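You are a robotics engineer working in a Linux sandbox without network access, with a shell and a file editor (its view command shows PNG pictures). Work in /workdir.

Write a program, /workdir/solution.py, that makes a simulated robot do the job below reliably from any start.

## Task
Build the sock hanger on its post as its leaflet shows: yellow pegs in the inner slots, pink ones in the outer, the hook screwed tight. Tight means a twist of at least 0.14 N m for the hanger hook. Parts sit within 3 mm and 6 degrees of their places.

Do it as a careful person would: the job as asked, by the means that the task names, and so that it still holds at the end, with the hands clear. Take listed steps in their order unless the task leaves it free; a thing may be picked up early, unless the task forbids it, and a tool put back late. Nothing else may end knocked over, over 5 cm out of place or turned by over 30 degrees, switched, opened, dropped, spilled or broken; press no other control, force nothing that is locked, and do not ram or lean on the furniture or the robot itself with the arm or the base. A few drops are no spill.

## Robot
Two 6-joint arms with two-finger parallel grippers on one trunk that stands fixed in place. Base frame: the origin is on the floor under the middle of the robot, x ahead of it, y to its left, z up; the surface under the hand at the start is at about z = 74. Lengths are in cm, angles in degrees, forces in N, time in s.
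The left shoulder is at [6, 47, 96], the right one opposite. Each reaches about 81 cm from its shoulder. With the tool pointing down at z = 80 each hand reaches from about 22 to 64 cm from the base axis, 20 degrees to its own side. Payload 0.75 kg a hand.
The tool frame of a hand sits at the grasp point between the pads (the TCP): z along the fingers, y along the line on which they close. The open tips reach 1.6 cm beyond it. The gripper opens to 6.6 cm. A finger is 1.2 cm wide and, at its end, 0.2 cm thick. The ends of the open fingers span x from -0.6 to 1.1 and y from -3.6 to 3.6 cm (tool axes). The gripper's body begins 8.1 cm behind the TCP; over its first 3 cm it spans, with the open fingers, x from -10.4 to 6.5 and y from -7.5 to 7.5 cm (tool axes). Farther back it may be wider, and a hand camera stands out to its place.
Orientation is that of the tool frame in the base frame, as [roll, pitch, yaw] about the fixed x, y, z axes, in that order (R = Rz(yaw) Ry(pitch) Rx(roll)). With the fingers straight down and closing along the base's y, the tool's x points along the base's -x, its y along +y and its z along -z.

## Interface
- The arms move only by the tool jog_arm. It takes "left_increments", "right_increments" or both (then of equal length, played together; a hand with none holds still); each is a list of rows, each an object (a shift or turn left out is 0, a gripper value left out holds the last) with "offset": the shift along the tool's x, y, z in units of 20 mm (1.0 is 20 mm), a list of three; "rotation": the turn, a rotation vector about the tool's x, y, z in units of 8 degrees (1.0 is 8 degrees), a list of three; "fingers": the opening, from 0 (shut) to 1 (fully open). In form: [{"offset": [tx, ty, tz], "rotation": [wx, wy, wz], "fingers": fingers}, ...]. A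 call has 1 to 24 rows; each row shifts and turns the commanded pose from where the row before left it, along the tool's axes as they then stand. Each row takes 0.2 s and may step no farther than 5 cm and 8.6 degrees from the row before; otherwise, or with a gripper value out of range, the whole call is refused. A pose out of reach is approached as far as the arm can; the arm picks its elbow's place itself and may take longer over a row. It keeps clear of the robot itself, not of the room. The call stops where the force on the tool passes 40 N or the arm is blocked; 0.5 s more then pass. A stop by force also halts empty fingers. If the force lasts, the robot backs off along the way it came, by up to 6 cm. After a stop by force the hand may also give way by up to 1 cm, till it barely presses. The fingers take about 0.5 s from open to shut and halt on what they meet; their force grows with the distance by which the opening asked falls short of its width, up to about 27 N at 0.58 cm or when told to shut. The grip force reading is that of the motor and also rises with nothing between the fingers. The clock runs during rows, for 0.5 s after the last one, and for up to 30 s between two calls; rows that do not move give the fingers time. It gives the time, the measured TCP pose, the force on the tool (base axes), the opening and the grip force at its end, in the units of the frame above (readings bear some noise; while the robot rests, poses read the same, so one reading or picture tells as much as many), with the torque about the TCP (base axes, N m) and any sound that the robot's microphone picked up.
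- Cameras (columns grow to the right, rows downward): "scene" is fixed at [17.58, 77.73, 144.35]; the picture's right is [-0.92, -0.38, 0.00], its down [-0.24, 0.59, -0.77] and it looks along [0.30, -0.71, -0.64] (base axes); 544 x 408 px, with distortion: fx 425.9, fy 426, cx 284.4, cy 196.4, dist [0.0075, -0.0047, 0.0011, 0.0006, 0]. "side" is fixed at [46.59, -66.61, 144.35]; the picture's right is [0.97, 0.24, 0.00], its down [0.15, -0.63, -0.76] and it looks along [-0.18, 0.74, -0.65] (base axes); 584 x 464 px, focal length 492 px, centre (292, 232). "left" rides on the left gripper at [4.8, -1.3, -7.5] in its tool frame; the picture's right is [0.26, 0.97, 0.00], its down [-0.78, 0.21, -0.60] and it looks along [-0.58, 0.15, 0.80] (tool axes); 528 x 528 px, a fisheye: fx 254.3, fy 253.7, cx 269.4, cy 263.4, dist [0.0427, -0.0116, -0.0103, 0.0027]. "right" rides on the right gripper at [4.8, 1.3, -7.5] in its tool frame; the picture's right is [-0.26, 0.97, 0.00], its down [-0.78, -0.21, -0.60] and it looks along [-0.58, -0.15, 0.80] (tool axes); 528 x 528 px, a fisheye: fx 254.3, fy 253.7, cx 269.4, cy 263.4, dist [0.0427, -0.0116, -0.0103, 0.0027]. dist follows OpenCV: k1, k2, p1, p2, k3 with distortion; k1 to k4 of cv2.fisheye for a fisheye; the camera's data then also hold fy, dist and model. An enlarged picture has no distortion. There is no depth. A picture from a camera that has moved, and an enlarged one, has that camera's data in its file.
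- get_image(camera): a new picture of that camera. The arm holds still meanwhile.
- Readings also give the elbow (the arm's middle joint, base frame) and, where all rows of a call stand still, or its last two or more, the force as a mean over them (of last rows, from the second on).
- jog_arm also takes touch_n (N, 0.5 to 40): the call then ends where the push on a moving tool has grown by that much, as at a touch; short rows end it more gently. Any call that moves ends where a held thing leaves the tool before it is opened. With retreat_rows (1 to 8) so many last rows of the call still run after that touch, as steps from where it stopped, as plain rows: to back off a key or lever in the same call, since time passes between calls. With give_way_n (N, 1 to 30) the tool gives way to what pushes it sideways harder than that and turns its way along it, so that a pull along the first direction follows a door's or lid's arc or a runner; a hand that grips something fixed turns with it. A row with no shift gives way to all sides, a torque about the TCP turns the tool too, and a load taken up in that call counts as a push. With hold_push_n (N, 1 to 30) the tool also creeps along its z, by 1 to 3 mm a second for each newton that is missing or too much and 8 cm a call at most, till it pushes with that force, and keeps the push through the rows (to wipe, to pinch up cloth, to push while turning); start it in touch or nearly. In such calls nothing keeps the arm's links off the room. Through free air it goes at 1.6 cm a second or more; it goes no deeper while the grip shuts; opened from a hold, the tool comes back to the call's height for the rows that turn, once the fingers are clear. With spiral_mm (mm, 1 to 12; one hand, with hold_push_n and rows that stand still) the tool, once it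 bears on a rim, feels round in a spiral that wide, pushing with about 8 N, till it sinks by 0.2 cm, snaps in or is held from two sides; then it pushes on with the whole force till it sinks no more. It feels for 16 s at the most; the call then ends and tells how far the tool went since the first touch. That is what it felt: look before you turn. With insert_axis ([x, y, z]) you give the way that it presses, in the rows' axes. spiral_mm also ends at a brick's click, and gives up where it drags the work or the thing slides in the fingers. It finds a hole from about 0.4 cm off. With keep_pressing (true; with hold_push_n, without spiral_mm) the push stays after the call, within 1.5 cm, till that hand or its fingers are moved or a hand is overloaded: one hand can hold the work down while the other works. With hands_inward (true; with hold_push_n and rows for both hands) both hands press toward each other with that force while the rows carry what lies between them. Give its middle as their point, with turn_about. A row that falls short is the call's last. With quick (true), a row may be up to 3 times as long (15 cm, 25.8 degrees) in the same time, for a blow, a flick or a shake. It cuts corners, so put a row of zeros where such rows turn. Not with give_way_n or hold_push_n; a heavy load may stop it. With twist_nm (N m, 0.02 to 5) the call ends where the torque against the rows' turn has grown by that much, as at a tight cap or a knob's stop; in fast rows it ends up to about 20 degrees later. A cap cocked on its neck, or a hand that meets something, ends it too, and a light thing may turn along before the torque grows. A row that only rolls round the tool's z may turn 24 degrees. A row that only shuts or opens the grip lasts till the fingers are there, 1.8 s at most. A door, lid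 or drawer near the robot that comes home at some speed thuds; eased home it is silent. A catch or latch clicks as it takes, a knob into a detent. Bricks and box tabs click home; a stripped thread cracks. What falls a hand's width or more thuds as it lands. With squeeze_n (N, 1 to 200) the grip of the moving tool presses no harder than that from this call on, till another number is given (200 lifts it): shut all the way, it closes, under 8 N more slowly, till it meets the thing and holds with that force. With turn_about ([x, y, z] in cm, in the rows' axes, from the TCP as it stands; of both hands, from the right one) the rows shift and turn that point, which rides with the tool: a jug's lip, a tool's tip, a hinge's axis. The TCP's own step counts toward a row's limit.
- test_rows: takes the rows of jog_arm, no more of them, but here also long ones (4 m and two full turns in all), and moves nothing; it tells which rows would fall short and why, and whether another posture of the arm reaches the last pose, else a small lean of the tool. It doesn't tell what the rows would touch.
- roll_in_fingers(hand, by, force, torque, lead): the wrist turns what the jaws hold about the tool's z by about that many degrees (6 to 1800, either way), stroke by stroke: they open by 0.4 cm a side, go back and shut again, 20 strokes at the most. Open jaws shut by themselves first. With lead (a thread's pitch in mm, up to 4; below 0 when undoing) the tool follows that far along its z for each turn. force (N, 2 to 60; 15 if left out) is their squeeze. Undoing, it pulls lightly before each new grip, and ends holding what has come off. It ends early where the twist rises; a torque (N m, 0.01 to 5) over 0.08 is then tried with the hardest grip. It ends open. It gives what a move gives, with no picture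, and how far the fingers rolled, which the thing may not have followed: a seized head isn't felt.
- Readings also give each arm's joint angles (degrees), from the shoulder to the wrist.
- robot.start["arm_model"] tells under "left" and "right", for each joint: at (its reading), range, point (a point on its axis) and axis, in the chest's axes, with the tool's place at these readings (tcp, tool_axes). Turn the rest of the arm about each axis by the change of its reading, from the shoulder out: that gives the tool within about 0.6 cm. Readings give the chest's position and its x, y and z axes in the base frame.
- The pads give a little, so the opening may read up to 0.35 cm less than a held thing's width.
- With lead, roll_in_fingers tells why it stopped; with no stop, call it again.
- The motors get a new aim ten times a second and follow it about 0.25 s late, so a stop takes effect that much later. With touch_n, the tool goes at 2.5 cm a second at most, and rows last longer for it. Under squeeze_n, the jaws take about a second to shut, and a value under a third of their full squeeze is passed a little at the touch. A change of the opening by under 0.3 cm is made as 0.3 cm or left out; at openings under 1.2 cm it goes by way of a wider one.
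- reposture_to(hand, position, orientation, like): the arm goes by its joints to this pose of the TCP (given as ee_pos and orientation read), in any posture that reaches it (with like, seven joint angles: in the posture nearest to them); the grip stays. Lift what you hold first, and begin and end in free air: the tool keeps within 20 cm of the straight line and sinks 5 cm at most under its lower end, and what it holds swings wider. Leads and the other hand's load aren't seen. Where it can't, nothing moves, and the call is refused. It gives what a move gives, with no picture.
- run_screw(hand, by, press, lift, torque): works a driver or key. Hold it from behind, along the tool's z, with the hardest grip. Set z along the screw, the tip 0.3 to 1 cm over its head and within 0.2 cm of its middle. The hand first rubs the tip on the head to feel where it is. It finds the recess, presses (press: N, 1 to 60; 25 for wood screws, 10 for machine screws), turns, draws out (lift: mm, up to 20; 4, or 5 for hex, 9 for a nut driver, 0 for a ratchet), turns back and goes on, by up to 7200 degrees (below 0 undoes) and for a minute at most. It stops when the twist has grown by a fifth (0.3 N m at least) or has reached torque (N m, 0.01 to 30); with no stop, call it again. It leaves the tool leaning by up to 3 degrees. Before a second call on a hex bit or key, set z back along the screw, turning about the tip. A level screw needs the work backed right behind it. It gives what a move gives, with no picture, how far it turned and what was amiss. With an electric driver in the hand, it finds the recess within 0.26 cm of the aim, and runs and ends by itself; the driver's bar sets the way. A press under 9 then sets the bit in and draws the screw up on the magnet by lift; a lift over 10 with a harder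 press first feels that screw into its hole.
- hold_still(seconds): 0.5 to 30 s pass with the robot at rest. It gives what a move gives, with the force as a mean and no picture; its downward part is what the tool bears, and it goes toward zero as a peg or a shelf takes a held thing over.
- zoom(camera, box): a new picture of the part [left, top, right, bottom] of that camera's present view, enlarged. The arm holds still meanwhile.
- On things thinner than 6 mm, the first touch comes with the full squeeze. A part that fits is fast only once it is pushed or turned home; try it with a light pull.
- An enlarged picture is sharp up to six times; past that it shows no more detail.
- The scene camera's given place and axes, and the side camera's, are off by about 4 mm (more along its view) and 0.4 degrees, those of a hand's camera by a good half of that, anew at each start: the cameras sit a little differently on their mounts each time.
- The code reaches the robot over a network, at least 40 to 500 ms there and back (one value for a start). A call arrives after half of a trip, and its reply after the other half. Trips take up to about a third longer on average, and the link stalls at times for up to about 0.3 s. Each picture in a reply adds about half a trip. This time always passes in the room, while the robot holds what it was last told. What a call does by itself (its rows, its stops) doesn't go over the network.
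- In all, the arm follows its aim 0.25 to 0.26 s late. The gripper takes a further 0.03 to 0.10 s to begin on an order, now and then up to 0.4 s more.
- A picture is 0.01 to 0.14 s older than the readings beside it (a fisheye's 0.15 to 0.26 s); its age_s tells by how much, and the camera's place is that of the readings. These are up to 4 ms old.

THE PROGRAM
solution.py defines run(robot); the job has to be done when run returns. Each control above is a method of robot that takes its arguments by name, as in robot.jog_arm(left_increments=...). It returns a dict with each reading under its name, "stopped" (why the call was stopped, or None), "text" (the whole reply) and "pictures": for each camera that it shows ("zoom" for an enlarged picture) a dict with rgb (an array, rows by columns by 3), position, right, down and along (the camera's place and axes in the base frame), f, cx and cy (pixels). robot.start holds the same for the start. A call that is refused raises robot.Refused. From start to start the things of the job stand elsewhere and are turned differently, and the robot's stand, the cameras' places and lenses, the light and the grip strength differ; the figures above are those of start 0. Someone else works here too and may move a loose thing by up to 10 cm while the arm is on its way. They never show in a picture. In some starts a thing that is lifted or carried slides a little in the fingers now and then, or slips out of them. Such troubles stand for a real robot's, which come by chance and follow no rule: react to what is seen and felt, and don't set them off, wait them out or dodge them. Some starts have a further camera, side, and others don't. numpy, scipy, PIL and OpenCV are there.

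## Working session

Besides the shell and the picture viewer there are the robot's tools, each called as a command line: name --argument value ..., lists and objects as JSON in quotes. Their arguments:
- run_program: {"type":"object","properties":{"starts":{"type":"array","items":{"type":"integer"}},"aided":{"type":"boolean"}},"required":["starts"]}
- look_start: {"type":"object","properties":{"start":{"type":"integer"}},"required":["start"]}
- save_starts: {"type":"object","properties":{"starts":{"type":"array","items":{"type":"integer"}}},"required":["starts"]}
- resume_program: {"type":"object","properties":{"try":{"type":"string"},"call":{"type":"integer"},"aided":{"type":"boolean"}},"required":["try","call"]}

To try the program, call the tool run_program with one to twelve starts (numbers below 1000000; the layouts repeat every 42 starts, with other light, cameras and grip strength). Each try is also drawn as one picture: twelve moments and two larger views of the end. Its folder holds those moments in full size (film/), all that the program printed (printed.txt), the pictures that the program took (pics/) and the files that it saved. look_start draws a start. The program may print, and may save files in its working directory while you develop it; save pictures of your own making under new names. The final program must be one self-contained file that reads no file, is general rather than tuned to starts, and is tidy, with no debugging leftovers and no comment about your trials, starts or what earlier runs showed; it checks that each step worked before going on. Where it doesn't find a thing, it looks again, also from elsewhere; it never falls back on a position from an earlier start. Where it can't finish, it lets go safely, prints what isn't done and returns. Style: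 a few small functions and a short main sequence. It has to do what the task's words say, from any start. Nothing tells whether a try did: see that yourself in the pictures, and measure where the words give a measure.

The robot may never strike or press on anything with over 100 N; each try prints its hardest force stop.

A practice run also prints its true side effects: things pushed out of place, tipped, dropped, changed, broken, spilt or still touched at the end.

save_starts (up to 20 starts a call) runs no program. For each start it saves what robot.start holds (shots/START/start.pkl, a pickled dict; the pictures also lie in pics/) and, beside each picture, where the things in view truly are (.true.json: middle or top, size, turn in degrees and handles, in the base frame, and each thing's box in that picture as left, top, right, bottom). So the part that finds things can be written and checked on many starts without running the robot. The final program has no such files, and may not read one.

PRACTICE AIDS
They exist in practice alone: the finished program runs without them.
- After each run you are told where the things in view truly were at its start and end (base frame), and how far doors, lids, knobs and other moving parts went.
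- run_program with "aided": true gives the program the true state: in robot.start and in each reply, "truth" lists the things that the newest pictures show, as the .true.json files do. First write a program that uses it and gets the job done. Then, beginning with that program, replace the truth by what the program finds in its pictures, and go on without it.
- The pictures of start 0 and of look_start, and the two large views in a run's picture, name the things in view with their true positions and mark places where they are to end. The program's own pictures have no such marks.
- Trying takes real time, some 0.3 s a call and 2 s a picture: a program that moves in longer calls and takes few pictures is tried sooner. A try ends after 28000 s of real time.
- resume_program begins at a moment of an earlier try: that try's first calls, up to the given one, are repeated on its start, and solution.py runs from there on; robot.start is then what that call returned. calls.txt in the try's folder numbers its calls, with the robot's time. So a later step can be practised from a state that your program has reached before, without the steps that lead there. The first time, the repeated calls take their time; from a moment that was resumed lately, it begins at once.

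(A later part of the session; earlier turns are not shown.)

```bash
cd /workdir; cat src/70_* src/75_* src/78_*
```

```text
# ---------------------------------------------------------------- finding and measuring things

BY_TIPS, CLEAR_AHEAD = unit(np.array([[-0.3, 0, 1], [-0.05, 0, 1]]))  # a hand camera's lines of sight, in tool axes
FAIR, GOOD, SURE = 0.43, 0.55, 0.66  # the least match of a part that must be there, should be there or may be there
LYING, STANDING = (1.5, 10), ((1.5, 1.5, 0.2), (0.5, 0.5, 15))  # how far off a first guess may be
IN_FINGERS = (0.5, 0.15, 0.5), (1, 4, 1)  # and how far a held part may have slid, in tool axes
ASKEW = (0.5, 0.3, 0.5), (12, 6, 8)  # if it isn't held by flat faces
PADS = box((-0.3, 1), (-0.6, 0, 0.6), (-0.5, 0.5, 1.5))  # points between the fingers


def ball(point, radius):
    return point + radius * np.vstack([np.eye(3), -np.eye(3)])


def viewpoints(scene, hand, point, distance, sight=BY_TIPS):
    """Free postures in which a hand's camera sees a point from above, the best first."""
    outward = point - hand.shoulder
    heading = np.degrees(np.arctan2(outward[1], outward[0]))
    yaw, tilt, roll = box(range(-60, 61, 20), range(-10, 61, 10), range(-90, 91, 30)).T[..., None]
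    poses = shift(point) @ turn((heading + yaw) * Z) @ turn((180 - tilt) * Y) @ turn(roll * Z)
    poses = poses @ shift(-hand.mount[:3, 3] - distance * sight)
    joints = hand.joints_for(poses)
    costs = strain(joints) + 6 * (1 + (poses[:, :3, :3] @ sight)[:, 2]) + (abs(yaw + roll) + abs(yaw))[:, 0] / 200
    things = scene.things()
    return (joints[k] for k in np.argsort(costs) if costs[k] < 4 and scene.room(hand, joints[k], 3, things) >= 3)


def screen(scene, hand, view, but):
    """Tell a view what may hide the part that is looked for."""
    other = scene.other(hand)
    bodies = [(fingers(round(hand.opening, 1)), view.pose @ inv(hand.mount)), (RAIL, view.pose @ inv(hand.mount))]
    bodies += gripper(other.pose, other.opening)[:2]
    bodies += [(part.shape, part.pose) for part in [scene.hub] + scene.parts if part is not but]
    bodies += [(POST, scene.board), (RACKS, shift(-0.7 * Z) @ scene.board)]
    view.screens = [(solids, inv(view.pose) @ pose, 0.06 if solids is bodies[0][0] else 0.0) for solids, pose in bodies
                    if view.sees(apply(inv(view.pose) @ pose, solids.rim))]


def overhead(view, height, area):
    """Points 0.25 cm apart at this height within area (x range, y range), their pixels, and which are in plain view."""
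    x, y = np.meshgrid(*[np.arange(*span, 0.25) for span in area])
    points = np.dstack([x, y, np.full_like(x, height)])
    local = apply(inv(view.pose), points)
    pixels = view.project(local)
    return points, pixels, (view.inside(pixels) & (local[..., 2] > 1) & (sample(view.hidden, pixels) == 0)).astype(float)


def blobs(view, shape, height, area):
    """The middles of the patches of a part's colour, the largest first."""
    points, pixels, clear = overhead(view, height, area)
    shown = cv2.blur(sample(view.mask(shape.colour), pixels) * clear, (3, 3))
    _, labels, stats, _ = cv2.connectedComponentsWithStats((shown > 0.5).astype(np.uint8))
    return [points[labels == k].mean(0) for k in np.argsort(-stats[:, 4]) if k and stats[k, 4] > 6 * shape.size]


def bars(view, shape, height, area):
    """The middles of white bars that stand out from what is beside them, the plainest first."""
    points, pixels, clear = overhead(view, height, area)
    layers = np.dstack([sample(np.log(view.image[..., 2]), pixels), sample(view.mask(shape.colour), pixels), clear])
    scores = 0
    for way in ring(1, 0, 36)[:18, :2]:
        kernel = cv2.line(np.zeros((61, 61)), *(30 + np.outer((-27, 27), way)).round().astype(int), 1, 2)
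        sums = cv2.filter2D(layers * clear[..., None], -1, kernel / kernel.sum(), borderType=cv2.BORDER_CONSTANT)
        beside = np.array([np.roll(sums, (side * way * [1, -1]).round().astype(int), (0, 1)) for side in (-10, 10)])
        steps = sums[..., 0] / (sums[..., 2] + 1e-6) * beside[..., 2] - beside[..., 0]
        scores = np.maximum(scores, (0.7 * steps.min(0) + 0.3 * steps.max(0)) * sums[..., 1] * (sums[..., 2] > 0.75))
    peaks = (scores > 0.22) & (scores == cv2.dilate(scores, np.ones((15, 15))))
    return points[peaks][np.argsort(-scores[peaks])]


def best(fits):
    return max(fits, key=lambda found: found.match)


def likeliest(view, shape, fits):
    """Of fits that are far apart, the one that also covers the part's colour best."""
    return max(fits, key=lambda found: found.match ** 2 * max(match_outlines(view, shape, [found.pose], 0)[0], 0.01))


def search(view, shape, groups, reach, count=10, slack=LYING):
    """Fits, in the camera's frame, from the likeliest of each group of guesses in the base frame."""
    starts = sorted((match_outlines(view, shape, inv(view.pose) @ poses, reach) for poses in groups), key=lambda s: -s[0])
    return [best(fit(view, shape, pose, slack, span) for span in (12, 32)) for _, pose in starts[:count]]


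def polish(scene, view, shape, found, slack, rounds):
    """Try again from poses that would look much the same."""
    for _ in range(rounds if found.share else 0):
        step = scene.random.multivariate_normal(np.zeros(6), inv(found.info)) * scene.random.uniform(0.5, 2)
        found = best([found, fit(view, shape, nudge(found.pose, shape.middle, step), slack, 12)])
    return found


def see_hub(hand, view, guess, reach):
    view.screens = [(fingers(round(hand.opening, 1)), inv(hand.mount), 0.3)]
    return best(search(view, HUB, [[guess @ turn(yaw * Z)] for yaw in (0, -18, 18, -36, 36)], reach))


def find_hub(scene):
    for hand, y in itertools.product(scene.hands, (0, 15, -15)):
        scene.travel(hand, next(viewpoints(scene, hand, np.array([45, y, 84.5]), 30)))
        for middle in blobs(hand.look(), HUB, 84.0, ((25, 68), (-35, 35)))[:3]:
            view = hand.look(ball(middle, 7))
            found = see_hub(hand, view, shift(middle) @ turn(-45 * Z), 3)
            pose = view.pose @ found.pose
            if found.match > GOOD and angle(pose[:3, 2], Z) < 12 and abs(pose[2, 3] - 84.5) < 4:
                scene.hub.pose = level(pose)
                return
        scene.park(hand)
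    raise Trouble('the hub is not to be seen')


def level(pose):
    """The hub's pose set upright, with the socket on its x axis pointing ahead and to the right."""
    return shift(pose[:3, 3]) @ turn((np.degrees(np.arctan2(pose[1, 0], pose[0, 0])) % 90 - 90) * Z)


def hub_sightings(scene, hand):
    """Look at the hub from unlike postures, and at the fingers: they show where the camera sits on the hand."""
    postures = np.array(list(itertools.islice(viewpoints(scene, hand, scene.hub.pose[:3, 3], 21), 120)))
    chosen = [postures[0]]
    while len(chosen) < 6:
        apart = norm((postures[:, None] - chosen) * [1, 1, 1, 1, 1, 0.4], axis=2).min(1)
        chosen.append(postures[apart.argmax()])
    sightings, mounts, open_fingers = [], [], fingers(round(hand.opening, 1))
    for joints in chosen[:1] + sorted(chosen[1:], key=lambda joints: joints[5]):
        scene.travel(hand, joints)
        tips = apply(hand.pose, box([-1.2, 1.8], [-4.6, 4.6], [1.6]))
        view = hand.look(np.vstack([tips, ball(scene.hub.pose[:3, 3], 6.5)]))
        mounts += [fit(view, open_fingers, inv(hand.given_mount) @ shift(off), (0.4, 0.1), 24)
                   for off in scene.random.normal(0, 0.2, (6, 3))]
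        found = see_hub(hand, view, scene.hub.pose, 4)
        if found.match > GOOD and found.share > 0.6 and gap(view.pose @ found.pose, scene.hub.pose)[1] < 20:
            sightings.append((view.reading, found.pose))
    if len(sightings) < 3 or best(mounts).match < GOOD:
        raise Trouble(f"the {hand.name} camera doesn't make out the hub or its fingers")
    hand.mount = shift(inv(best(mounts).pose)[:3, 3] - hand.given_mount[:3, 3]) @ hand.given_mount
    scene.park(hand)
    return sightings


def calibrate(scene):
    """Find the joint offsets with which both hands see the hub in one place."""
    sightings = [hub_sightings(scene, hand) for hand in scene.hands]

    def hub_at(values):
        return shift(values[12:15]) @ scene.hub.pose @ turn(values[15] * Z)

    def misses(values):
        found = [values[:12] / np.tile([0.8, 0.8, 1.0, 3, 3, 3], 2)]
        for hand, seen, offsets in zip(scene.hands, sightings, values[:12].reshape(2, 6)):
            for reading, pose in seen:
                miss = inv(hub_at(values)) @ hand.pose_at(reading + offsets) @ hand.mount @ pose
                found += [miss[:3, 3] / 0.15, rotvec(miss) / 0.6]
        return np.concatenate(found)

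    values = least_squares(misses, np.zeros(16), loss='soft_l1').x
    scene.hub.pose = hub_at(values)
    for hand, offsets in zip(scene.hands, values[:12].reshape(2, 6)):
        hand.target, hand.offsets = hand.target + offsets - hand.offsets, offsets
        hand.update(hand.reply)


def stands(shape, pose):
    return shape is not ARM and angle(pose[:3, 2], Z) < 25


def locate(scene, hand, view, part, reach, least=GOOD):
    """Where a view shows a part that is expected at its known pose, or within reach of it; None if it doesn't."""
    def judged(found):
        let_go = part is hand.held and shape.distance(apply(inv(hand.mount @ found.pose), PADS)).min() > 0.5
        return Fit(guess) if let_go else found

    screen(scene, hand, view, part)
    shape, guess, slack, axes, pivot = part.shape, inv(view.pose) @ part.pose, (0.5, part.play), np.eye(3), part.shape.middle
    turns, loose = np.vstack([0 * Z, scene.random.normal(0, 6, (24, 3))]), LYING
    if part is hand.held:
        guess, slack, axes = inv(hand.grasp.pose @ hand.mount), hand.grasp.slack, hand.grasp.pose[:3, :3]
        pivot = apply(hand.grasp.pose, TIP)
        turns = np.vstack([np.linspace(-48, 48, 25)[:, None] * axis for axis in (axes[:, 1], axes[:, 2], part.pose[2, :3])])
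    elif part.seated:
        turns, loose = turns * Z, slack
    elif stands(shape, part.pose) and part.pose[2, 3] < scene.board[2, 3] - 1:
        shape, turns, loose = HEADS.get(shape, shape), 2 * turns * Z, STANDING
    fits = [judged(fit(view, shape, guess, slack, span, axes)) for span in (6, 12, 24)]
    for span in (8, 12, 24) * 4:
        step = np.concatenate([axes @ scene.random.normal(0, 0.6 * np.array(s), 3) for s in slack])
        start = nudge(best(fits).pose if span == 8 else guess, pivot, step)
        fits.append(judged(fit(view, shape, guess, slack, span, axes, start)))
    found = best(fits)
    if reach and found.match < SURE:
        guesses = np.array([nudge(view.pose @ guess, pivot, np.r_[0, 0, 0, t]) for t in turns])
        far = map(judged, search(view, shape, guesses[:, None], reach, 6, loose))
        found = likeliest(view, shape, [found] + [f for f in far if f.match > max(found.match + 0.08, least) and f.share > 0.15])
    return view.pose @ found.pose if found.match > least + 3 * max(0.15 - found.share, 0) else None


def upside_down(view, pose):
    """Whether a view shows that an arm's tenon is on the other side than this pose has it."""
    def tenon(found):
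        scan = EdgeScan(view, TENON, found.pose, 5)
        return (scan.hits(found.pose) - 0.42).sum() if scan.share else 0

    def evidence(guess):
        fits = [fit(view, ARM, nudge(guess, 0.5 * Z, np.r_[0, 0, 0, roll * X]), span=span)
                for roll in range(-18, 19, 6) for span in (8, 16)]
        return max(tenon(found) for found in fits if found.match > best(fits).match - 0.05)

    return evidence(inv(view.pose) @ pose @ FLIP) > evidence(inv(view.pose) @ pose) + 12


def around(part, reach):
    return np.vstack([ball(corner, reach) for corner in apply(part.pose, box(*zip(part.shape.low, part.shape.high)))])
# ---------------------------------------------------------------- looking for loose parts

NEEDED = {ARM: 4, HOOK: 1, **dict.fromkeys(PEGS.values(), 4)}
AREA = np.array([[-28, 31], [-60, 60]])  # what is searched, in the board's frame
EDGE = -22  # no part lies nearer than this, or it would fall off the table
SPOTS = box((-13, 0, 13), range(-45, 46, 15), [BOARD_TOP])  # where to look, in the board's frame


def swept(yaws, tilt, roll):
    return turn(np.array(yaws)[:, None] * Z) @ turn(tilt * Y) @ turn(roll)


def lying_turns(shape):
    """The ways a part may lie, in groups."""
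    if shape is ARM:
        return [swept(np.arange(first, first + 180, 7.5), tilt, roll * X)
                for first in (0, 180) for tilt in (-8, 8) for roll in range(0, 360, 90)]
    if shape is HOOK:
        return [swept(range(0, 360, 12), tilt, roll * Z) for roll in range(0, 360, 30) for tilt in (89, 103)]
    return [swept(range(0, 360, 12), tilt, roll * Z) for tilt, roll in ((93, 0), (93, 90), (180, 0))]


def along(eye, spot, height):
    """The point at this height on the line from an eye through a spot."""
    return eye + (spot - eye) * (height - eye[2]) / (spot[2] - eye[2])


def identify(scene, view, shape, spot):
    """The pose of the part that a view shows at a patch of its colour, if it is one."""
    def fits(shown, groups, floor, count, slack):
        heights = [scene.board[2, 3] + floor - apply(turns[0], shown.extent - shown.middle)[:, 2].min() for turns in groups]
        groups = [shift(along(view.pose[:3, 3], spot, height)) @ turns @ shift(-shown.middle)
                  for turns, height in zip(groups, heights)]
        return [polish(scene, view, shown, found, slack, int(100 * max(0, found.match - 0.5)))
                for found in search(view, shown, groups, 4, count, slack)]

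    def rests(found):
        corners = apply(inv(scene.board) @ view.pose @ found.pose, shape.extent)
        return -1.6 < GROUND.distance(corners).min() < 3.0 and corners[:, 0].mean() > EDGE

    found = [f for f in fits(shape, lying_turns(shape), BOARD_TOP, 8, LYING) if not stands(shape, view.pose @ f.pose)]
    if shape is not ARM:
        found += fits(HEADS.get(shape, shape), [swept([yaw], 0, 0 * Z) for yaw in range(0, 360, 24)],
                      BOARD_TOP if shape is HOOK else RACK_TOP, 3, STANDING)
    found = [f for f in found if f.match > SURE and f.share > (0.8 if shape is ARM else 0.25) and rests(f)]
    if found:
        pose = view.pose @ likeliest(view, shape, found).pose
        return pose @ FLIP if shape is ARM and upside_down(view, pose) else pose


def new_part(scene, shape, pose):
    """A part set on what bears it: an arm on a face, a peg that stands in a rack, a hook that stands on its disc."""
    part = Part(shape, pose)
    roll = (np.degrees(np.arctan2(pose[2, 1], pose[2, 2])) + 45) % 90 - 45
    if shape is ARM and abs(roll) < 20:
        part.pose, part.play = nudge(pose, 0.5 * Z, np.r_[0, 0, 0, -roll * X]), np.array([1.5, 4, 4])
    if stands(shape, pose):
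        part.pose, part.play = upright(pose), 1.0
        if shape is not HOOK:
            part.pose[2, 3] = scene.board[2, 3] + RACK_TOP
    sunk = GROUND.distance(apply(inv(scene.board) @ part.pose, shape.extent)).min()
    part.pose = shift(max(-sunk, 0) * Z) @ part.pose
    return part


def missing(scene):
    return [shape for shape, count in NEEDED.items() for _ in range(count - sum(part.shape is shape for part in scene.parts))]


def look_around(scene, hand):
    """Note the missing parts that a hand's camera shows from where it is."""
    def may_be_new(spot):
        beyond = eye + 1.1 * (spot - eye)
        return norm((spot - eye)[:2]) < 27 and spot[0] > scene.board[0, 3] + EDGE and not any(
            part.shape.cut(apply(inv(part.pose), beyond[None]), apply(inv(part.pose), eye), 0.4)
            for part in scene.parts if part.shape is shape)

    view = hand.look()
    eye = view.pose[:3, 3]
    screen(scene, hand, view, None)
    for shape in dict.fromkeys(missing(scene)):
        spots = (bars if shape is ARM else blobs)(view, shape, scene.board[2, 3] + BOARD_TOP + 1.2, AREA + scene.board[:2, 3:])
        for spot in itertools.islice(filter(may_be_new, spots), missing(scene).count(shape) + 1):
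            close = hand.look(ball(spot, shape.size + 3.5))
            screen(scene, hand, close, None)
            pose = identify(scene, close, shape, spot)
            if pose is not None and all(norm(apply(pose - part.pose, shape.middle)) > 0.9
                                        for part in scene.parts if part.shape is shape):
                scene.parts.append(new_part(scene, shape, pose))
            if shape not in missing(scene):
                break


def survey(scene):
    """Look over the board, first where there are hints, till no part is missing."""
    near, scene.hints = scene.hints or [scene.board[:3, 3] + BOARD_TOP * Z], []
    spots = apply(scene.board, SPOTS + scene.random.normal(0, [2, 2, 0], SPOTS.shape))
    for spot in [*near, *spots[np.argsort(norm(spots - near[0], axis=1))]]:
        if not missing(scene):
            break
        hand = min(scene.hands, key=lambda hand: norm(hand.shoulder - spot))
        joints = next(viewpoints(scene, hand, spot, 30, CLEAR_AHEAD), None)
        if joints is not None:
            scene.park(scene.other(hand))
            hand.set_fingers(1.0)
            scene.travel(hand, joints)
            look_around(scene, hand)
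# ---------------------------------------------------------------- fitting a held part into its hole


class Mate:
    """How a part goes in: how deep, how deep the hand takes it, how far it dips and tilts to find the hole,
    and the corners that may lead, each with the way to its walls."""

    def __init__(self, depth, carry, dip, tilt, entries):
        self.depth, self.carry, self.dip, self.tilt, self.entries = depth, carry, dip, np.array([*tilt, 0]), entries


HUB_PLAY = 2.4  # degrees that the hub can turn on its post, either way
MATES = {ARM: Mate(2.0, 2.0, 1.0, (13, 9), [([2.1, 0, -2] + way * [0.8, 0.5, 0], way) for way in box((-1, 1), (-1, 1), [0])]),
         HOOK: Mate(1.4, 0.9, 0.6, (-14, -14), [(0.45 * way, -way) for way in (X, -X, Y, -Y)]),
         **dict.fromkeys(PEGS.values(), Mate(5.8, 2.4, 0.8, (13, 0), [(0.5 * way - 5.8 * Z, way) for way in (Y, -Y)]))}


def check_grip(scene, hand, reach=1.5):
    """See how the held part sits in the fingers. Gives whether it was made out."""
    view = hand.look(around(hand.held, 1))
    pose = locate(scene, hand, view, hand.held, reach)
    if pose is not None:
        hand.grasp.pose, hand.grasp.seen = inv(pose) @ view.pose @ inv(hand.mount), True
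        hand.update(hand.reply)
    return pose is not None


class Fitting:
    """A part's way to its seat on a target. Its lowest corner leads; toward points to the walls that it is drawn to."""

    def __init__(self, scene, hand, target, seat, cost, mate, entry):
        self.scene, self.hand, self.target, self.seat, self.goal = scene, hand, target, seat, target.pose @ seat
        self.mate, (self.corner, self.toward), self.cost = mate, entry, cost + scene.random.uniform(0, 0.2)
        self.seen, self.level = False, None  # level: the goal's height before the part touched it
        home = self.pose(0, 0, -mate.carry)
        self.stations = [(home, 0.3, True, 0.2), (self.pose(1, 0, -0.5), 0, False, 0.5),
                         (self.pose(1, 0, 2), 1.5, False, 1.0), (home, BACK, True, 0.5)]

    def pose(self, lean, aside, height):
        """The part's pose with the corner so far past its walls and so high over the rim."""
        tilt = turn(lean * np.cross(Z, self.toward) * self.mate.tilt)
        return self.goal @ shift(self.corner + aside * self.toward + (self.mate.depth + height) * Z) @ tilt @ shift(-self.corner)

    def tool(self, lean, aside, height):
        return self.pose(lean, aside, height) @ self.hand.grasp.pose

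    def waiting(self):
        return self.tool(1, 0, 2) @ shift(-1.5 * Z)

    def see_target(self, reach=0.0):
        view = self.hand.look(around(self.target, 1))
        pose = locate(self.scene, self.hand, view, self.target, reach)
        if pose is not None:
            self.goal = upright(pose @ self.seat) if self.target.shape is ARM else pose @ self.seat
            self.scene.shift_seated(self.target, pose)
            self.seen = True
        return pose is not None

    def offset(self):
        """Where the corner is, from where it is to end."""
        return apply(inv(self.goal) @ self.hand.held.pose, self.corner) - self.corner

    def look(self, reach=0.0):
        """Gives how far the corner is past its walls, its height over the rim, and how far that is pressed down."""
        check_grip(self.scene, self.hand, 0)
        self.see_target(reach)
        off = self.offset()
        sunk = max(0, (self.level or 0) - self.goal[2, 3])
        self.goal = shift(sunk * Z) @ self.goal
        return (off * self.toward)[self.toward != 0], off[2] - self.mate.depth, sunk

    def approach(self):
        """From the waiting place, bring the corner over the hole by sight."""
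        hand, self.seen, self.level = self.hand, False, None
        hand.settle(0.4, 2)
        check_grip(self.scene, hand)
        if not hand.grasp.seen:
            raise Trouble(f"the {NAMES[hand.held.shape]} isn't made out in the fingers")
        self.see_target(3)
        for _ in range(4):
            hand.line_to(self.tool(1, -0.35, 0.7), 0.7)
            hand.settle(0.15, 1)
            if abs(self.look(3)[0] + 0.35).max() < 0.22:
                break
        if not self.seen:
            raise Trouble(f"the place for the {NAMES[hand.held.shape]} isn't to be seen")

    def enter(self):
        """Dip the corner into the hole, draw it to the walls and set the part upright. Gives whether it is in."""
        hand, dip, self.level = self.hand, self.mate.dip, self.goal[2, 3]
        hand.line_to(self.tool(1, -0.35, -dip), 0.3, still=0)
        aside = np.full(3, 0.2)
        for _ in range(3):
            hand.line_to(self.tool(1, aside, -dip), 0.2)
            past, height, sunk = self.look()
            if past.max() > 0.2 and height > -0.15:
                return False
            if sunk < 0.2 and height < -0.45 or past.min() > (-0.13 if sunk < 0.2 else 0):
                break
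            aside[self.toward != 0] = np.where(past < -0.13, aside[self.toward != 0] + 0.25, 0.25)
        hand.line_to(self.tool(0, 0.08, -dip - 0.7), 0.12)
        past, height, _ = self.look()
        return height < -0.5 and abs(past).max() < 0.6

    def push(self):
        """Take the part in as far as the hand has to. Gives whether it is in."""
        carry, whole = self.mate.carry, self.mate.carry == self.mate.depth
        for beyond in (0.6, 1.2, 1.8) if whole else (0, 0.4, 0.8):
            self.hand.line_to(self.tool(0, 0, -carry - beyond), 0.4)
            height = self.look()[1]
            if not (0.2 if whole else 0.6) - carry < height < -0.4 * carry:
                break
        return height < -0.5 * carry

    def attempt(self):
        """Gives whether the part went in; if not, it is drawn straight up and back to the waiting place."""
        hand, done = self.hand, False
        try:
            self.approach()
            done = self.enter() and self.push()
        finally:
            if not done:
                hand.line_to(shift(max(self.mate.depth + 1.2 - self.offset()[2], 0) * Z) @ hand.pose, 0.5)
                hand.line_to(self.waiting())
        return done

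    def straighten(self):
        """A peg may have turned its arm in the socket: swing the arm to both ends of the hub's play, then to the middle."""
        hand = self.hand
        for aim in (-HUB_PLAY, HUB_PLAY, 0):
            for _ in range(4):
                seen = self.see_target()
                off = aim - rotvec(inv(self.target.pose @ self.seat) @ self.goal)[2]
                swing = self.scene.hub.pose @ turn(np.clip(off, -5, 5) * Z) @ inv(self.scene.hub.pose)
                tool = swing @ hand.pose_at(hand.target)
                if not seen or off * np.sign(aim or off) < 0.6 or hand.joints_for(tool)[2] < 22:
                    break
                hand.line_to(tool, 0.3)

    def inspect(self, part):
        """How high the part that was let go stands over its seat; None if it isn't to be seen there."""
        scene, hand = self.scene, self.hand
        others = itertools.islice(viewpoints(scene, hand, apply(self.goal, self.corner * [1, 1, 0]), 20), 0, 40, 20)
        for joints in itertools.chain([None], others):
            if joints is not None:
                scene.travel(hand, joints)
            self.see_target(3)
            view = hand.look(around(part, 1.5))
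            screen(scene, hand, view, part)
            goal = inv(view.pose) @ self.goal
            found = best(fit(view, part.shape, goal @ shift(height * Z), ((0.2, 0.2, 0.5), 3), span)
                         for height in np.arange(0, self.mate.depth - 0.5, 0.3) for span in (8, 16, 24))
            if found.match > GOOD:
                return (apply(inv(goal) @ found.pose, self.corner) - self.corner)[2]
```

```bash
cd /workdir; cat src/80_* src/90_*
```

```text
# ---------------------------------------------------------------- choosing grasps and hands

SPARES = (1.6, 0), (0.9, 2)  # how much wider than a part the fingers come to it, with the risk of that
BACK = 5.0  # and from how far
SKEWS = (22, 1.2), (-22, 1.2), (42, 2.4), (-42, 2.4)  # turns of the fingers across a part, with the width that they add
APART = 0.7  # the least room between the two grippers
HANDOVER = 3.0  # the cost of passing a part to the other hand
MEETINGS = (shift(box((-11, -3), range(-20, 21, 10), (8, 14, 20)))[:, None]
            @ turn(Rotation.random(500, random_state=0).as_rotvec(degrees=True))).reshape(-1, 4, 4)


class Grasp:
    """The tool's pose in a part's frame and the opening to come with.

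    risk: how poorly it holds; awkward: how ill it suits fitting the part; slack: how far the part may shift."""
    seen = False

    def __init__(self, pose, lean, width, opening, risk, awkward, slack):
        self.pose, self.lean, self.width, self.opening = pose, lean, width, opening
        self.risk, self.awkward, self.slack = risk, awkward, slack

    def bodies(self, back=0.0):
        return gripper(self.pose @ shift(-back * Z), self.opening)

    def keeps_off(self, other):
        """Whether this grasp can be made and undone while the other holds."""
        holding = gripper(other.pose, other.width)
        return clearance(gripper(self.pose, self.width) + self.bodies() + self.bodies(2.5), holding, APART) >= APART


def pinches(step, middle, closing, up, half, width, risk, awkward=NEVER, slack=IN_FINGERS):
    """Grasps about a middle, coming down against up; deep ones, and ones whose tips stay within half below it."""
    for lean, side, (spare, tight) in itertools.product(np.arange(-90, 91, step), (1, -1), SPARES):
        sin, cos = np.sin(np.radians(lean)), np.cos(np.radians(lean))
        along = sin * np.cross(up, closing) - cos * up
        deep = 0.9 - 0.5 * abs(sin)
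        shallow = max((half - 0.2 - 0.5 * abs(sin)) / max(cos, 0.01), -0.1)
        for depth in [deep, shallow] if shallow < deep - 0.2 else [min(deep, shallow)]:
            pose = frame(middle + depth * along, side * closing, along) @ shift(-TIP)
            yield Grasp(pose, lean, width, width + spare, risk + tight + deep - depth, awkward + (lean / 60) ** 2, slack)


def arm_faces():
    """Across the bar, on its flats, on the tenon; and, for arms that lie far off, rolled or turned askew."""
    for side in (1, -1):
        for x, awkward in ((2.6, 0), (3.4, 1)):
            yield x * X + 0.5 * Z, Y, side * Z, 0.5, 2.2, 0, awkward if side > 0 else NEVER
        for x, risk in ((5.4, 0), (10.5, 0), (13.2, 0.3), (14.3, 1)):
            yield x * X + 0.5 * Z, Y, side * Z, 0.5, 2.2, risk
            yield x * X + 0.5 * Z, Z, side * Y, 1.1, 1.0, risk
        yield 2.1 * X - 1.2 * Z, X, unit(side * Y - Z), 0.8, 1.6, 1.5
        for x, (skew, half, width) in itertools.product((2.1, 4, 10.5, 14.3), ((22, 0.9, 2.3), (45, 0.9, 2.3), (68, 0.5, 1.4))):
            for skewed in turn(skew * np.array([X, -X])):
                yield x * X + 0.5 * Z, apply(skewed, Y), apply(skewed, side * Z), half, width, 7, NEVER, ASKEW
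        for x, (skew, extra) in itertools.product((3.4, 13.2), SKEWS):
            for closing, up, half, width in ((Y, side * Z, 0.5, 2.2), (Z, side * Y, 1.1, 1.0)):
                yield x * X + 0.5 * Z, apply(turn(skew * up), closing), up, half, width + extra, 6 + extra, NEVER, ASKEW


def hook_faces():
    """On the ring, the nut, the stem and the disc's rim."""
    yield 9.7 * Z, Y, Z, 1.2, 0.76, 0, 0
    for out in ring(1, 0, 12):
        yield 2.2 * out + 0.3 * Z, Z, out, 1.1, 0.6, 0.5
        if out[1] >= 0 > -out[0] - 0.9:
            yield 1.7 * Z, out, Z, 1.0, 2.7, 0, 0.5
            yield 4.0 * Z, out, Z, 1.1, 0.76, 1.5, NEVER, ASKEW


def peg_faces():
    """On the head and on the body; and askew, for pegs that lie under the hanger."""
    for closing, up, head, body, awkward in ((Y, X, 1.4, 1.0, 2.5), (X, Y, 2.2, 1.5, 0)):
        yield 0.6 * Z, closing, Z, 0.45, head, 0, awkward
        yield -2.35 * Z, closing, Z, 0.7, body, 0, awkward + 1
        yield -4.3 * Z, closing, Z, 0.7, body, 0.2
        for side, z, (skew, extra) in itertools.product((up, -up), (-1.7, -4.0), SKEWS):
            yield z * Z, apply(turn(skew * up), closing), side, 1.4 - body / 2, body + extra, 6 + extra, NEVER, ASKEW


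@functools.cache
def grasps(shape):
    found = [grasp for face in {ARM: arm_faces, HOOK: hook_faces}.get(shape, peg_faces)()
             for grasp in pinches(7.5 if shape in PEGS.values() and len(face) < 8 else 15, *face)
             if clearance(grasp.bodies() + grasp.bodies(2.5), [(shape, np.eye(4))], 0.15) >= 0.15]
    for grasp in found:
        slant = angle(apply(grasp.pose, CAMERA) - shape.low[2] * Z, Z)
        grasp.awkward += 3 * soft(slant, 60, 85) + (shape is not ARM) * 4 * soft(slant, 18, 5)
    return found


class Lifting:
    """A part's way from where it lies. stations: (its pose, how far back the tool is, fingers open, least room)."""
    cost = 0

    def __init__(self, part):
        self.height = 7.5 if part.shape in PEGS.values() and part.pose[2, 2] > 0.9 else 4.0
        self.stations = [(part.pose, 0.3, False, 0.2), (part.pose, 0.3, True, 0.2), (part.pose, 1.5, True, 0.35),
                         (part.pose, BACK, True, 0.5)]
        self.stations += [(shift(height * Z) @ part.pose, 0, False, 0.35) for height in np.arange(self.height, 1, -2)]


def easiest(scene, hand, part, choice, ways):
    """(cost, way) for each grasp of a choice that can go one of the ways; far worse ones than the best are left out."""
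    tools = np.array([grasp.pose @ shift(-0.5 * Z * (grasp is hand.grasp)) for grasp in choice])
    joints = hand.joints_for(np.array([[pose @ tools @ shift(-back * Z) for pose, back, *_ in way.stations] for way in ways]))
    swing = np.ptp(joints, axis=1).max(-1)
    costs = strain(joints).max(1) + np.where(swing > 170, NEVER, 5 * soft(swing, 50, 150)) + [[way.cost] for way in ways]
    if isinstance(ways[0], Lifting):
        costs += [grasp.risk for grasp in choice]
    else:
        costs += [grasp.awkward for grasp in choice] + 2 * soft(joints[..., 2].min(1), 62, 30) ** 2
    things, found, limit = scene.things([part]), {}, NEVER
    for k, n in zip(*np.unravel_index(np.argsort(costs, None), costs.shape)):
        cost, grasp = costs[k, n], choice[n]
        if cost >= limit:
            break
        for posture, (*_, wide, least) in zip(joints[k, :, n], ways[k].stations):
            if cost < NEVER and grasp not in found:
                room = clearance(hand.bodies(posture, grasp.opening if wide else grasp.width), things, 2 * least + 0.2)
                cost += NEVER if room < least else soft(room, 2 * least + 0.2, least)
        if cost < NEVER and grasp not in found:
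            found[grasp], limit = (cost, ways[k]), min(limit, cost + 2 * HANDOVER)
    return found


def meeting(scene, part, given, taken):
    """The giver's joint angles where a part can pass from one (hand, grasp) to another; None if there are none."""
    (giver, first), (taker, second) = given, taken
    if not (first.keeps_off(second) and second.keeps_off(first)):
        return None
    poses = scene.board @ MEETINGS @ shift(-part.shape.middle)
    for hand, grasp in (given, taken):
        poses = poses[strain(hand.joints_for(poses @ grasp.pose)) < 0.35]
    if not len(poses):
        return None
    joints = np.array([[hand.joints_for(poses @ grasp.pose @ shift(-back * Z)) for back in (0, BACK)]
                       for hand, grasp in (given, taken)])
    costs = (strain(joints).sum((0, 1)) + np.ptp(joints, axis=1).max((0, 2)) / 40 + poses[:, 2, 3] / 20
             + (abs(joints[..., 3]) / 200 + abs(joints[..., 5]) / 400).sum((0, 1)) / 2)
    things = scene.things([part])
    for k in np.argsort(costs)[:40]:
        (gives, gone), (takes, coming) = [[hand.bodies(posture, grasp.opening) for posture in postures]
                                          for (hand, grasp), postures in zip((given, taken), joints[:, :, k])]
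        if (costs[k] < NEVER and clearance(gives[3:], takes[3:], 3) >= 3
                and clearance([(part.shape, poses[k])] + gives + gone + takes + coming, things, 3) >= 3):
            return joints[0, 0, k]


def plan(scene, parts, places):
    """The cheapest chain of (hand, grasp) that takes one of these parts to one of the places: (part, chain, fitting).

    Near arms come first, since seated ones would cover them."""
    shape, starts, ends = parts[0].shape, [], {}
    for hand in scene.hands:
        choice = grasps(shape) + [hand.grasp] * (hand.held in parts)
        ways = [Fitting(scene, hand, *place, MATES[shape], entry) for place in places for entry in MATES[shape].entries]
        fitted = easiest(scene, hand, parts[0], [grasp for grasp in choice if grasp.awkward < NEVER], ways)
        ends.update({(hand, grasp): end for grasp, end in fitted.items()})
        for part in parts:
            far = (shape is ARM) * norm(apply(part.pose, shape.middle) - scene.hub.pose[:3, 3])
            picks = {hand.grasp: (0, None)} if hand.held is part else {}
            if not any(holder.held for holder in scene.hands):
                suited = [grasp for grasp in choice if grasp.slack is not ASKEW or not stands(shape, part.pose)]
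                picks = easiest(scene, hand, part, suited, [Lifting(part)])
            starts += [(cost + far, part, [(hand, grasp)]) for grasp, (cost, _) in picks.items()]
    relays = [(hand, grasp) for hand in scene.hands for grasp in grasps(shape) if grasp.risk < 0.5 and grasp.lean % 45 == 0]
    holds = [*ends, *(relays[k] for k in scene.random.permutation(len(relays))[:200])]
    least = {hand: min((cost for cost, way in ends.values() if way.hand is hand), default=NEVER) for hand in scene.hands}
    queue, reached, order = [], set(), itertools.count()

    def offer(cost, part, chain):
        hand = chain[-1][0]
        passing = HANDOVER + min(least[scene.other(hand)], HANDOVER + least[hand])
        for rest, way in ((passing, None), ends.get(chain[-1], (NEVER, None))):
            if rest < NEVER:
                heapq.heappush(queue, (cost + rest, next(order), cost, part, chain, way))

    for start in starts:
        offer(*start)
    while queue:
        *_, cost, part, chain, way = heapq.heappop(queue)
        if (way or chain[-1] not in reached) and (len(chain) == 1 or meeting(scene, part, *chain[-2:]) is not None):
            if way:
                return part, chain, way
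            reached.add(chain[-1])
            for hand, grasp in holds:
                if hand is not chain[-1][0] and (hand, grasp) not in reached and grasp is not hand.grasp:
                    offer(cost + HANDOVER + grasp.risk, part, chain + [(hand, grasp)])
# ---------------------------------------------------------------- the job

TRIES = 8


def seated(scene, shape):
    return [part for part in scene.parts if part.shape is shape and part.seated]


def free_places(scene, shape):
    """(target, seat, cost) of the places for a kind of part; far ones are to be filled first."""
    if shape is HOOK:
        return [(scene.hub, shift(ARM_TOP * Z) @ turn(yaw * Z), 0) for yaw in range(0, 360, 20)]
    if shape is ARM:
        places = [(scene.hub, turn(yaw * Z), 2.5 * (yaw > 90)) for yaw in range(0, 360, 90)]
    else:
        places = [(arm, shift([SLOTS[shape.colour], 0, ARM_TOP]) @ turn(yaw * Z), 4 * (gap(arm.pose, scene.hub.pose)[1] > 45))
                  for arm in seated(scene, ARM) for yaw in (0, 180)]
    return [(target, seat, cost) for target, seat, cost in places
            if all(norm(apply(target.pose @ seat - part.pose, shape.middle)) > 3 for part in seated(scene, shape))]


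def choose(scene, shape, places):
    """The part to go on with, its chain of holds and its fitting."""
    loose = [part for part in scene.parts if part.shape is shape and not part.seated]
    parts = [hand.held for hand in scene.hands if hand.held] or loose
    if found := parts and plan(scene, parts, places):
        return found
    for hand in scene.hands:
        if hand.held:
            put_down(scene, hand)
    for part in parts:
        scene.forget(part)
    raise Trouble(f'no {NAMES[shape]} can be brought to its place')


def recover(scene):
    """Note what the fingers have lost, put down what can't be made out in them, and look for all that is missing."""
    reply = scene.hands[0].robot.hold_still(seconds=0.5)
    for hand in scene.hands:
        hand.update(reply)
        if hand.held and hand.opening < EMPTY:
            part, hand.held = hand.held, None
            scene.forget(part)
    for hand in scene.hands:
        if hand.held and not check_grip(scene, hand):
            scene.park(scene.other(hand))
            scene.park(hand)
            if not check_grip(scene, hand):
                put_down(scene, hand)
    if not any(hand.held for hand in scene.hands):
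        survey(scene)


def persist(scene, step, *args):
    """Do a step; after a trouble, take stock and begin it afresh."""
    for attempt in range(TRIES):
        try:
            if attempt and scene.parts:
                recover(scene)
            return step(scene, *args)
        except Trouble:
            if attempt == TRIES - 1:
                raise


def bring(scene, shape, places):
    """Take a part of this kind through its chain of holds. Gives the fitting that it is then ready for."""
    for _ in range(7):
        part, chain, fitting = choose(scene, shape, places)
        if chain[0][0].held is not part:
            pick_up(scene, part, *chain[0])
        elif len(chain) > 1:
            hand_over(scene, part, *chain[:2])
        else:
            return fitting
    raise Trouble(f'the {NAMES[shape]} only goes from hand to hand')


def stand_hook(scene):
    """A hook that lies would roll away when the board is jogged."""
    if any(part.shape is HOOK and not stands(HOOK, part.pose) for part in scene.parts):
        spot = turn(45 * Z) @ shift([-11, -24, BOARD_TOP])
        put_down(scene, bring(scene, HOOK, [(scene.hub, spot @ turn(yaw * Z), 0) for yaw in range(0, 360, 20)]).hand)
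        survey(scene)


def install(scene, shape):
    """Put one more part of a kind in its place; the hook is also screwed tight."""
    if len(seated(scene, shape)) < NEEDED[shape]:
        insert(scene, bring(scene, shape, free_places(scene, shape)))
    if shape is HOOK:
        screw(scene, *seated(scene, HOOK))


def get_ready(scene):
    for hand in scene.hands[::-1]:
        scene.park(hand)
    find_hub(scene)
    calibrate(scene)


def find_parts(scene):
    scene.hints = list(apply(scene.board, np.array([[0, 25, BOARD_TOP], [-2, -27, BOARD_TOP]])))
    for _ in range(2):
        survey(scene)


def withdraw(scene):
    """Put down what is still held and take the hands clear."""
    for hand in scene.hands:
        with contextlib.suppress(Trouble):
            if hand.held:
                put_down(scene, hand)
        with contextlib.suppress(Trouble):
            scene.park(hand)


def run(robot):
    scene = Scene(robot)
    to_do = [shape for shape, count in NEEDED.items() for _ in range(count)]
    try:
        for step in (get_ready, find_parts, stand_hook):
            persist(scene, step)
        while to_do:
            persist(scene, install, to_do[0])
            to_do.pop(0)
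    except (Trouble, robot.Refused) as trouble:
        print(f'Stopped because {trouble}. Not done:', ', '.join(NAMES[shape] for shape in to_do))
    withdraw(scene)
```

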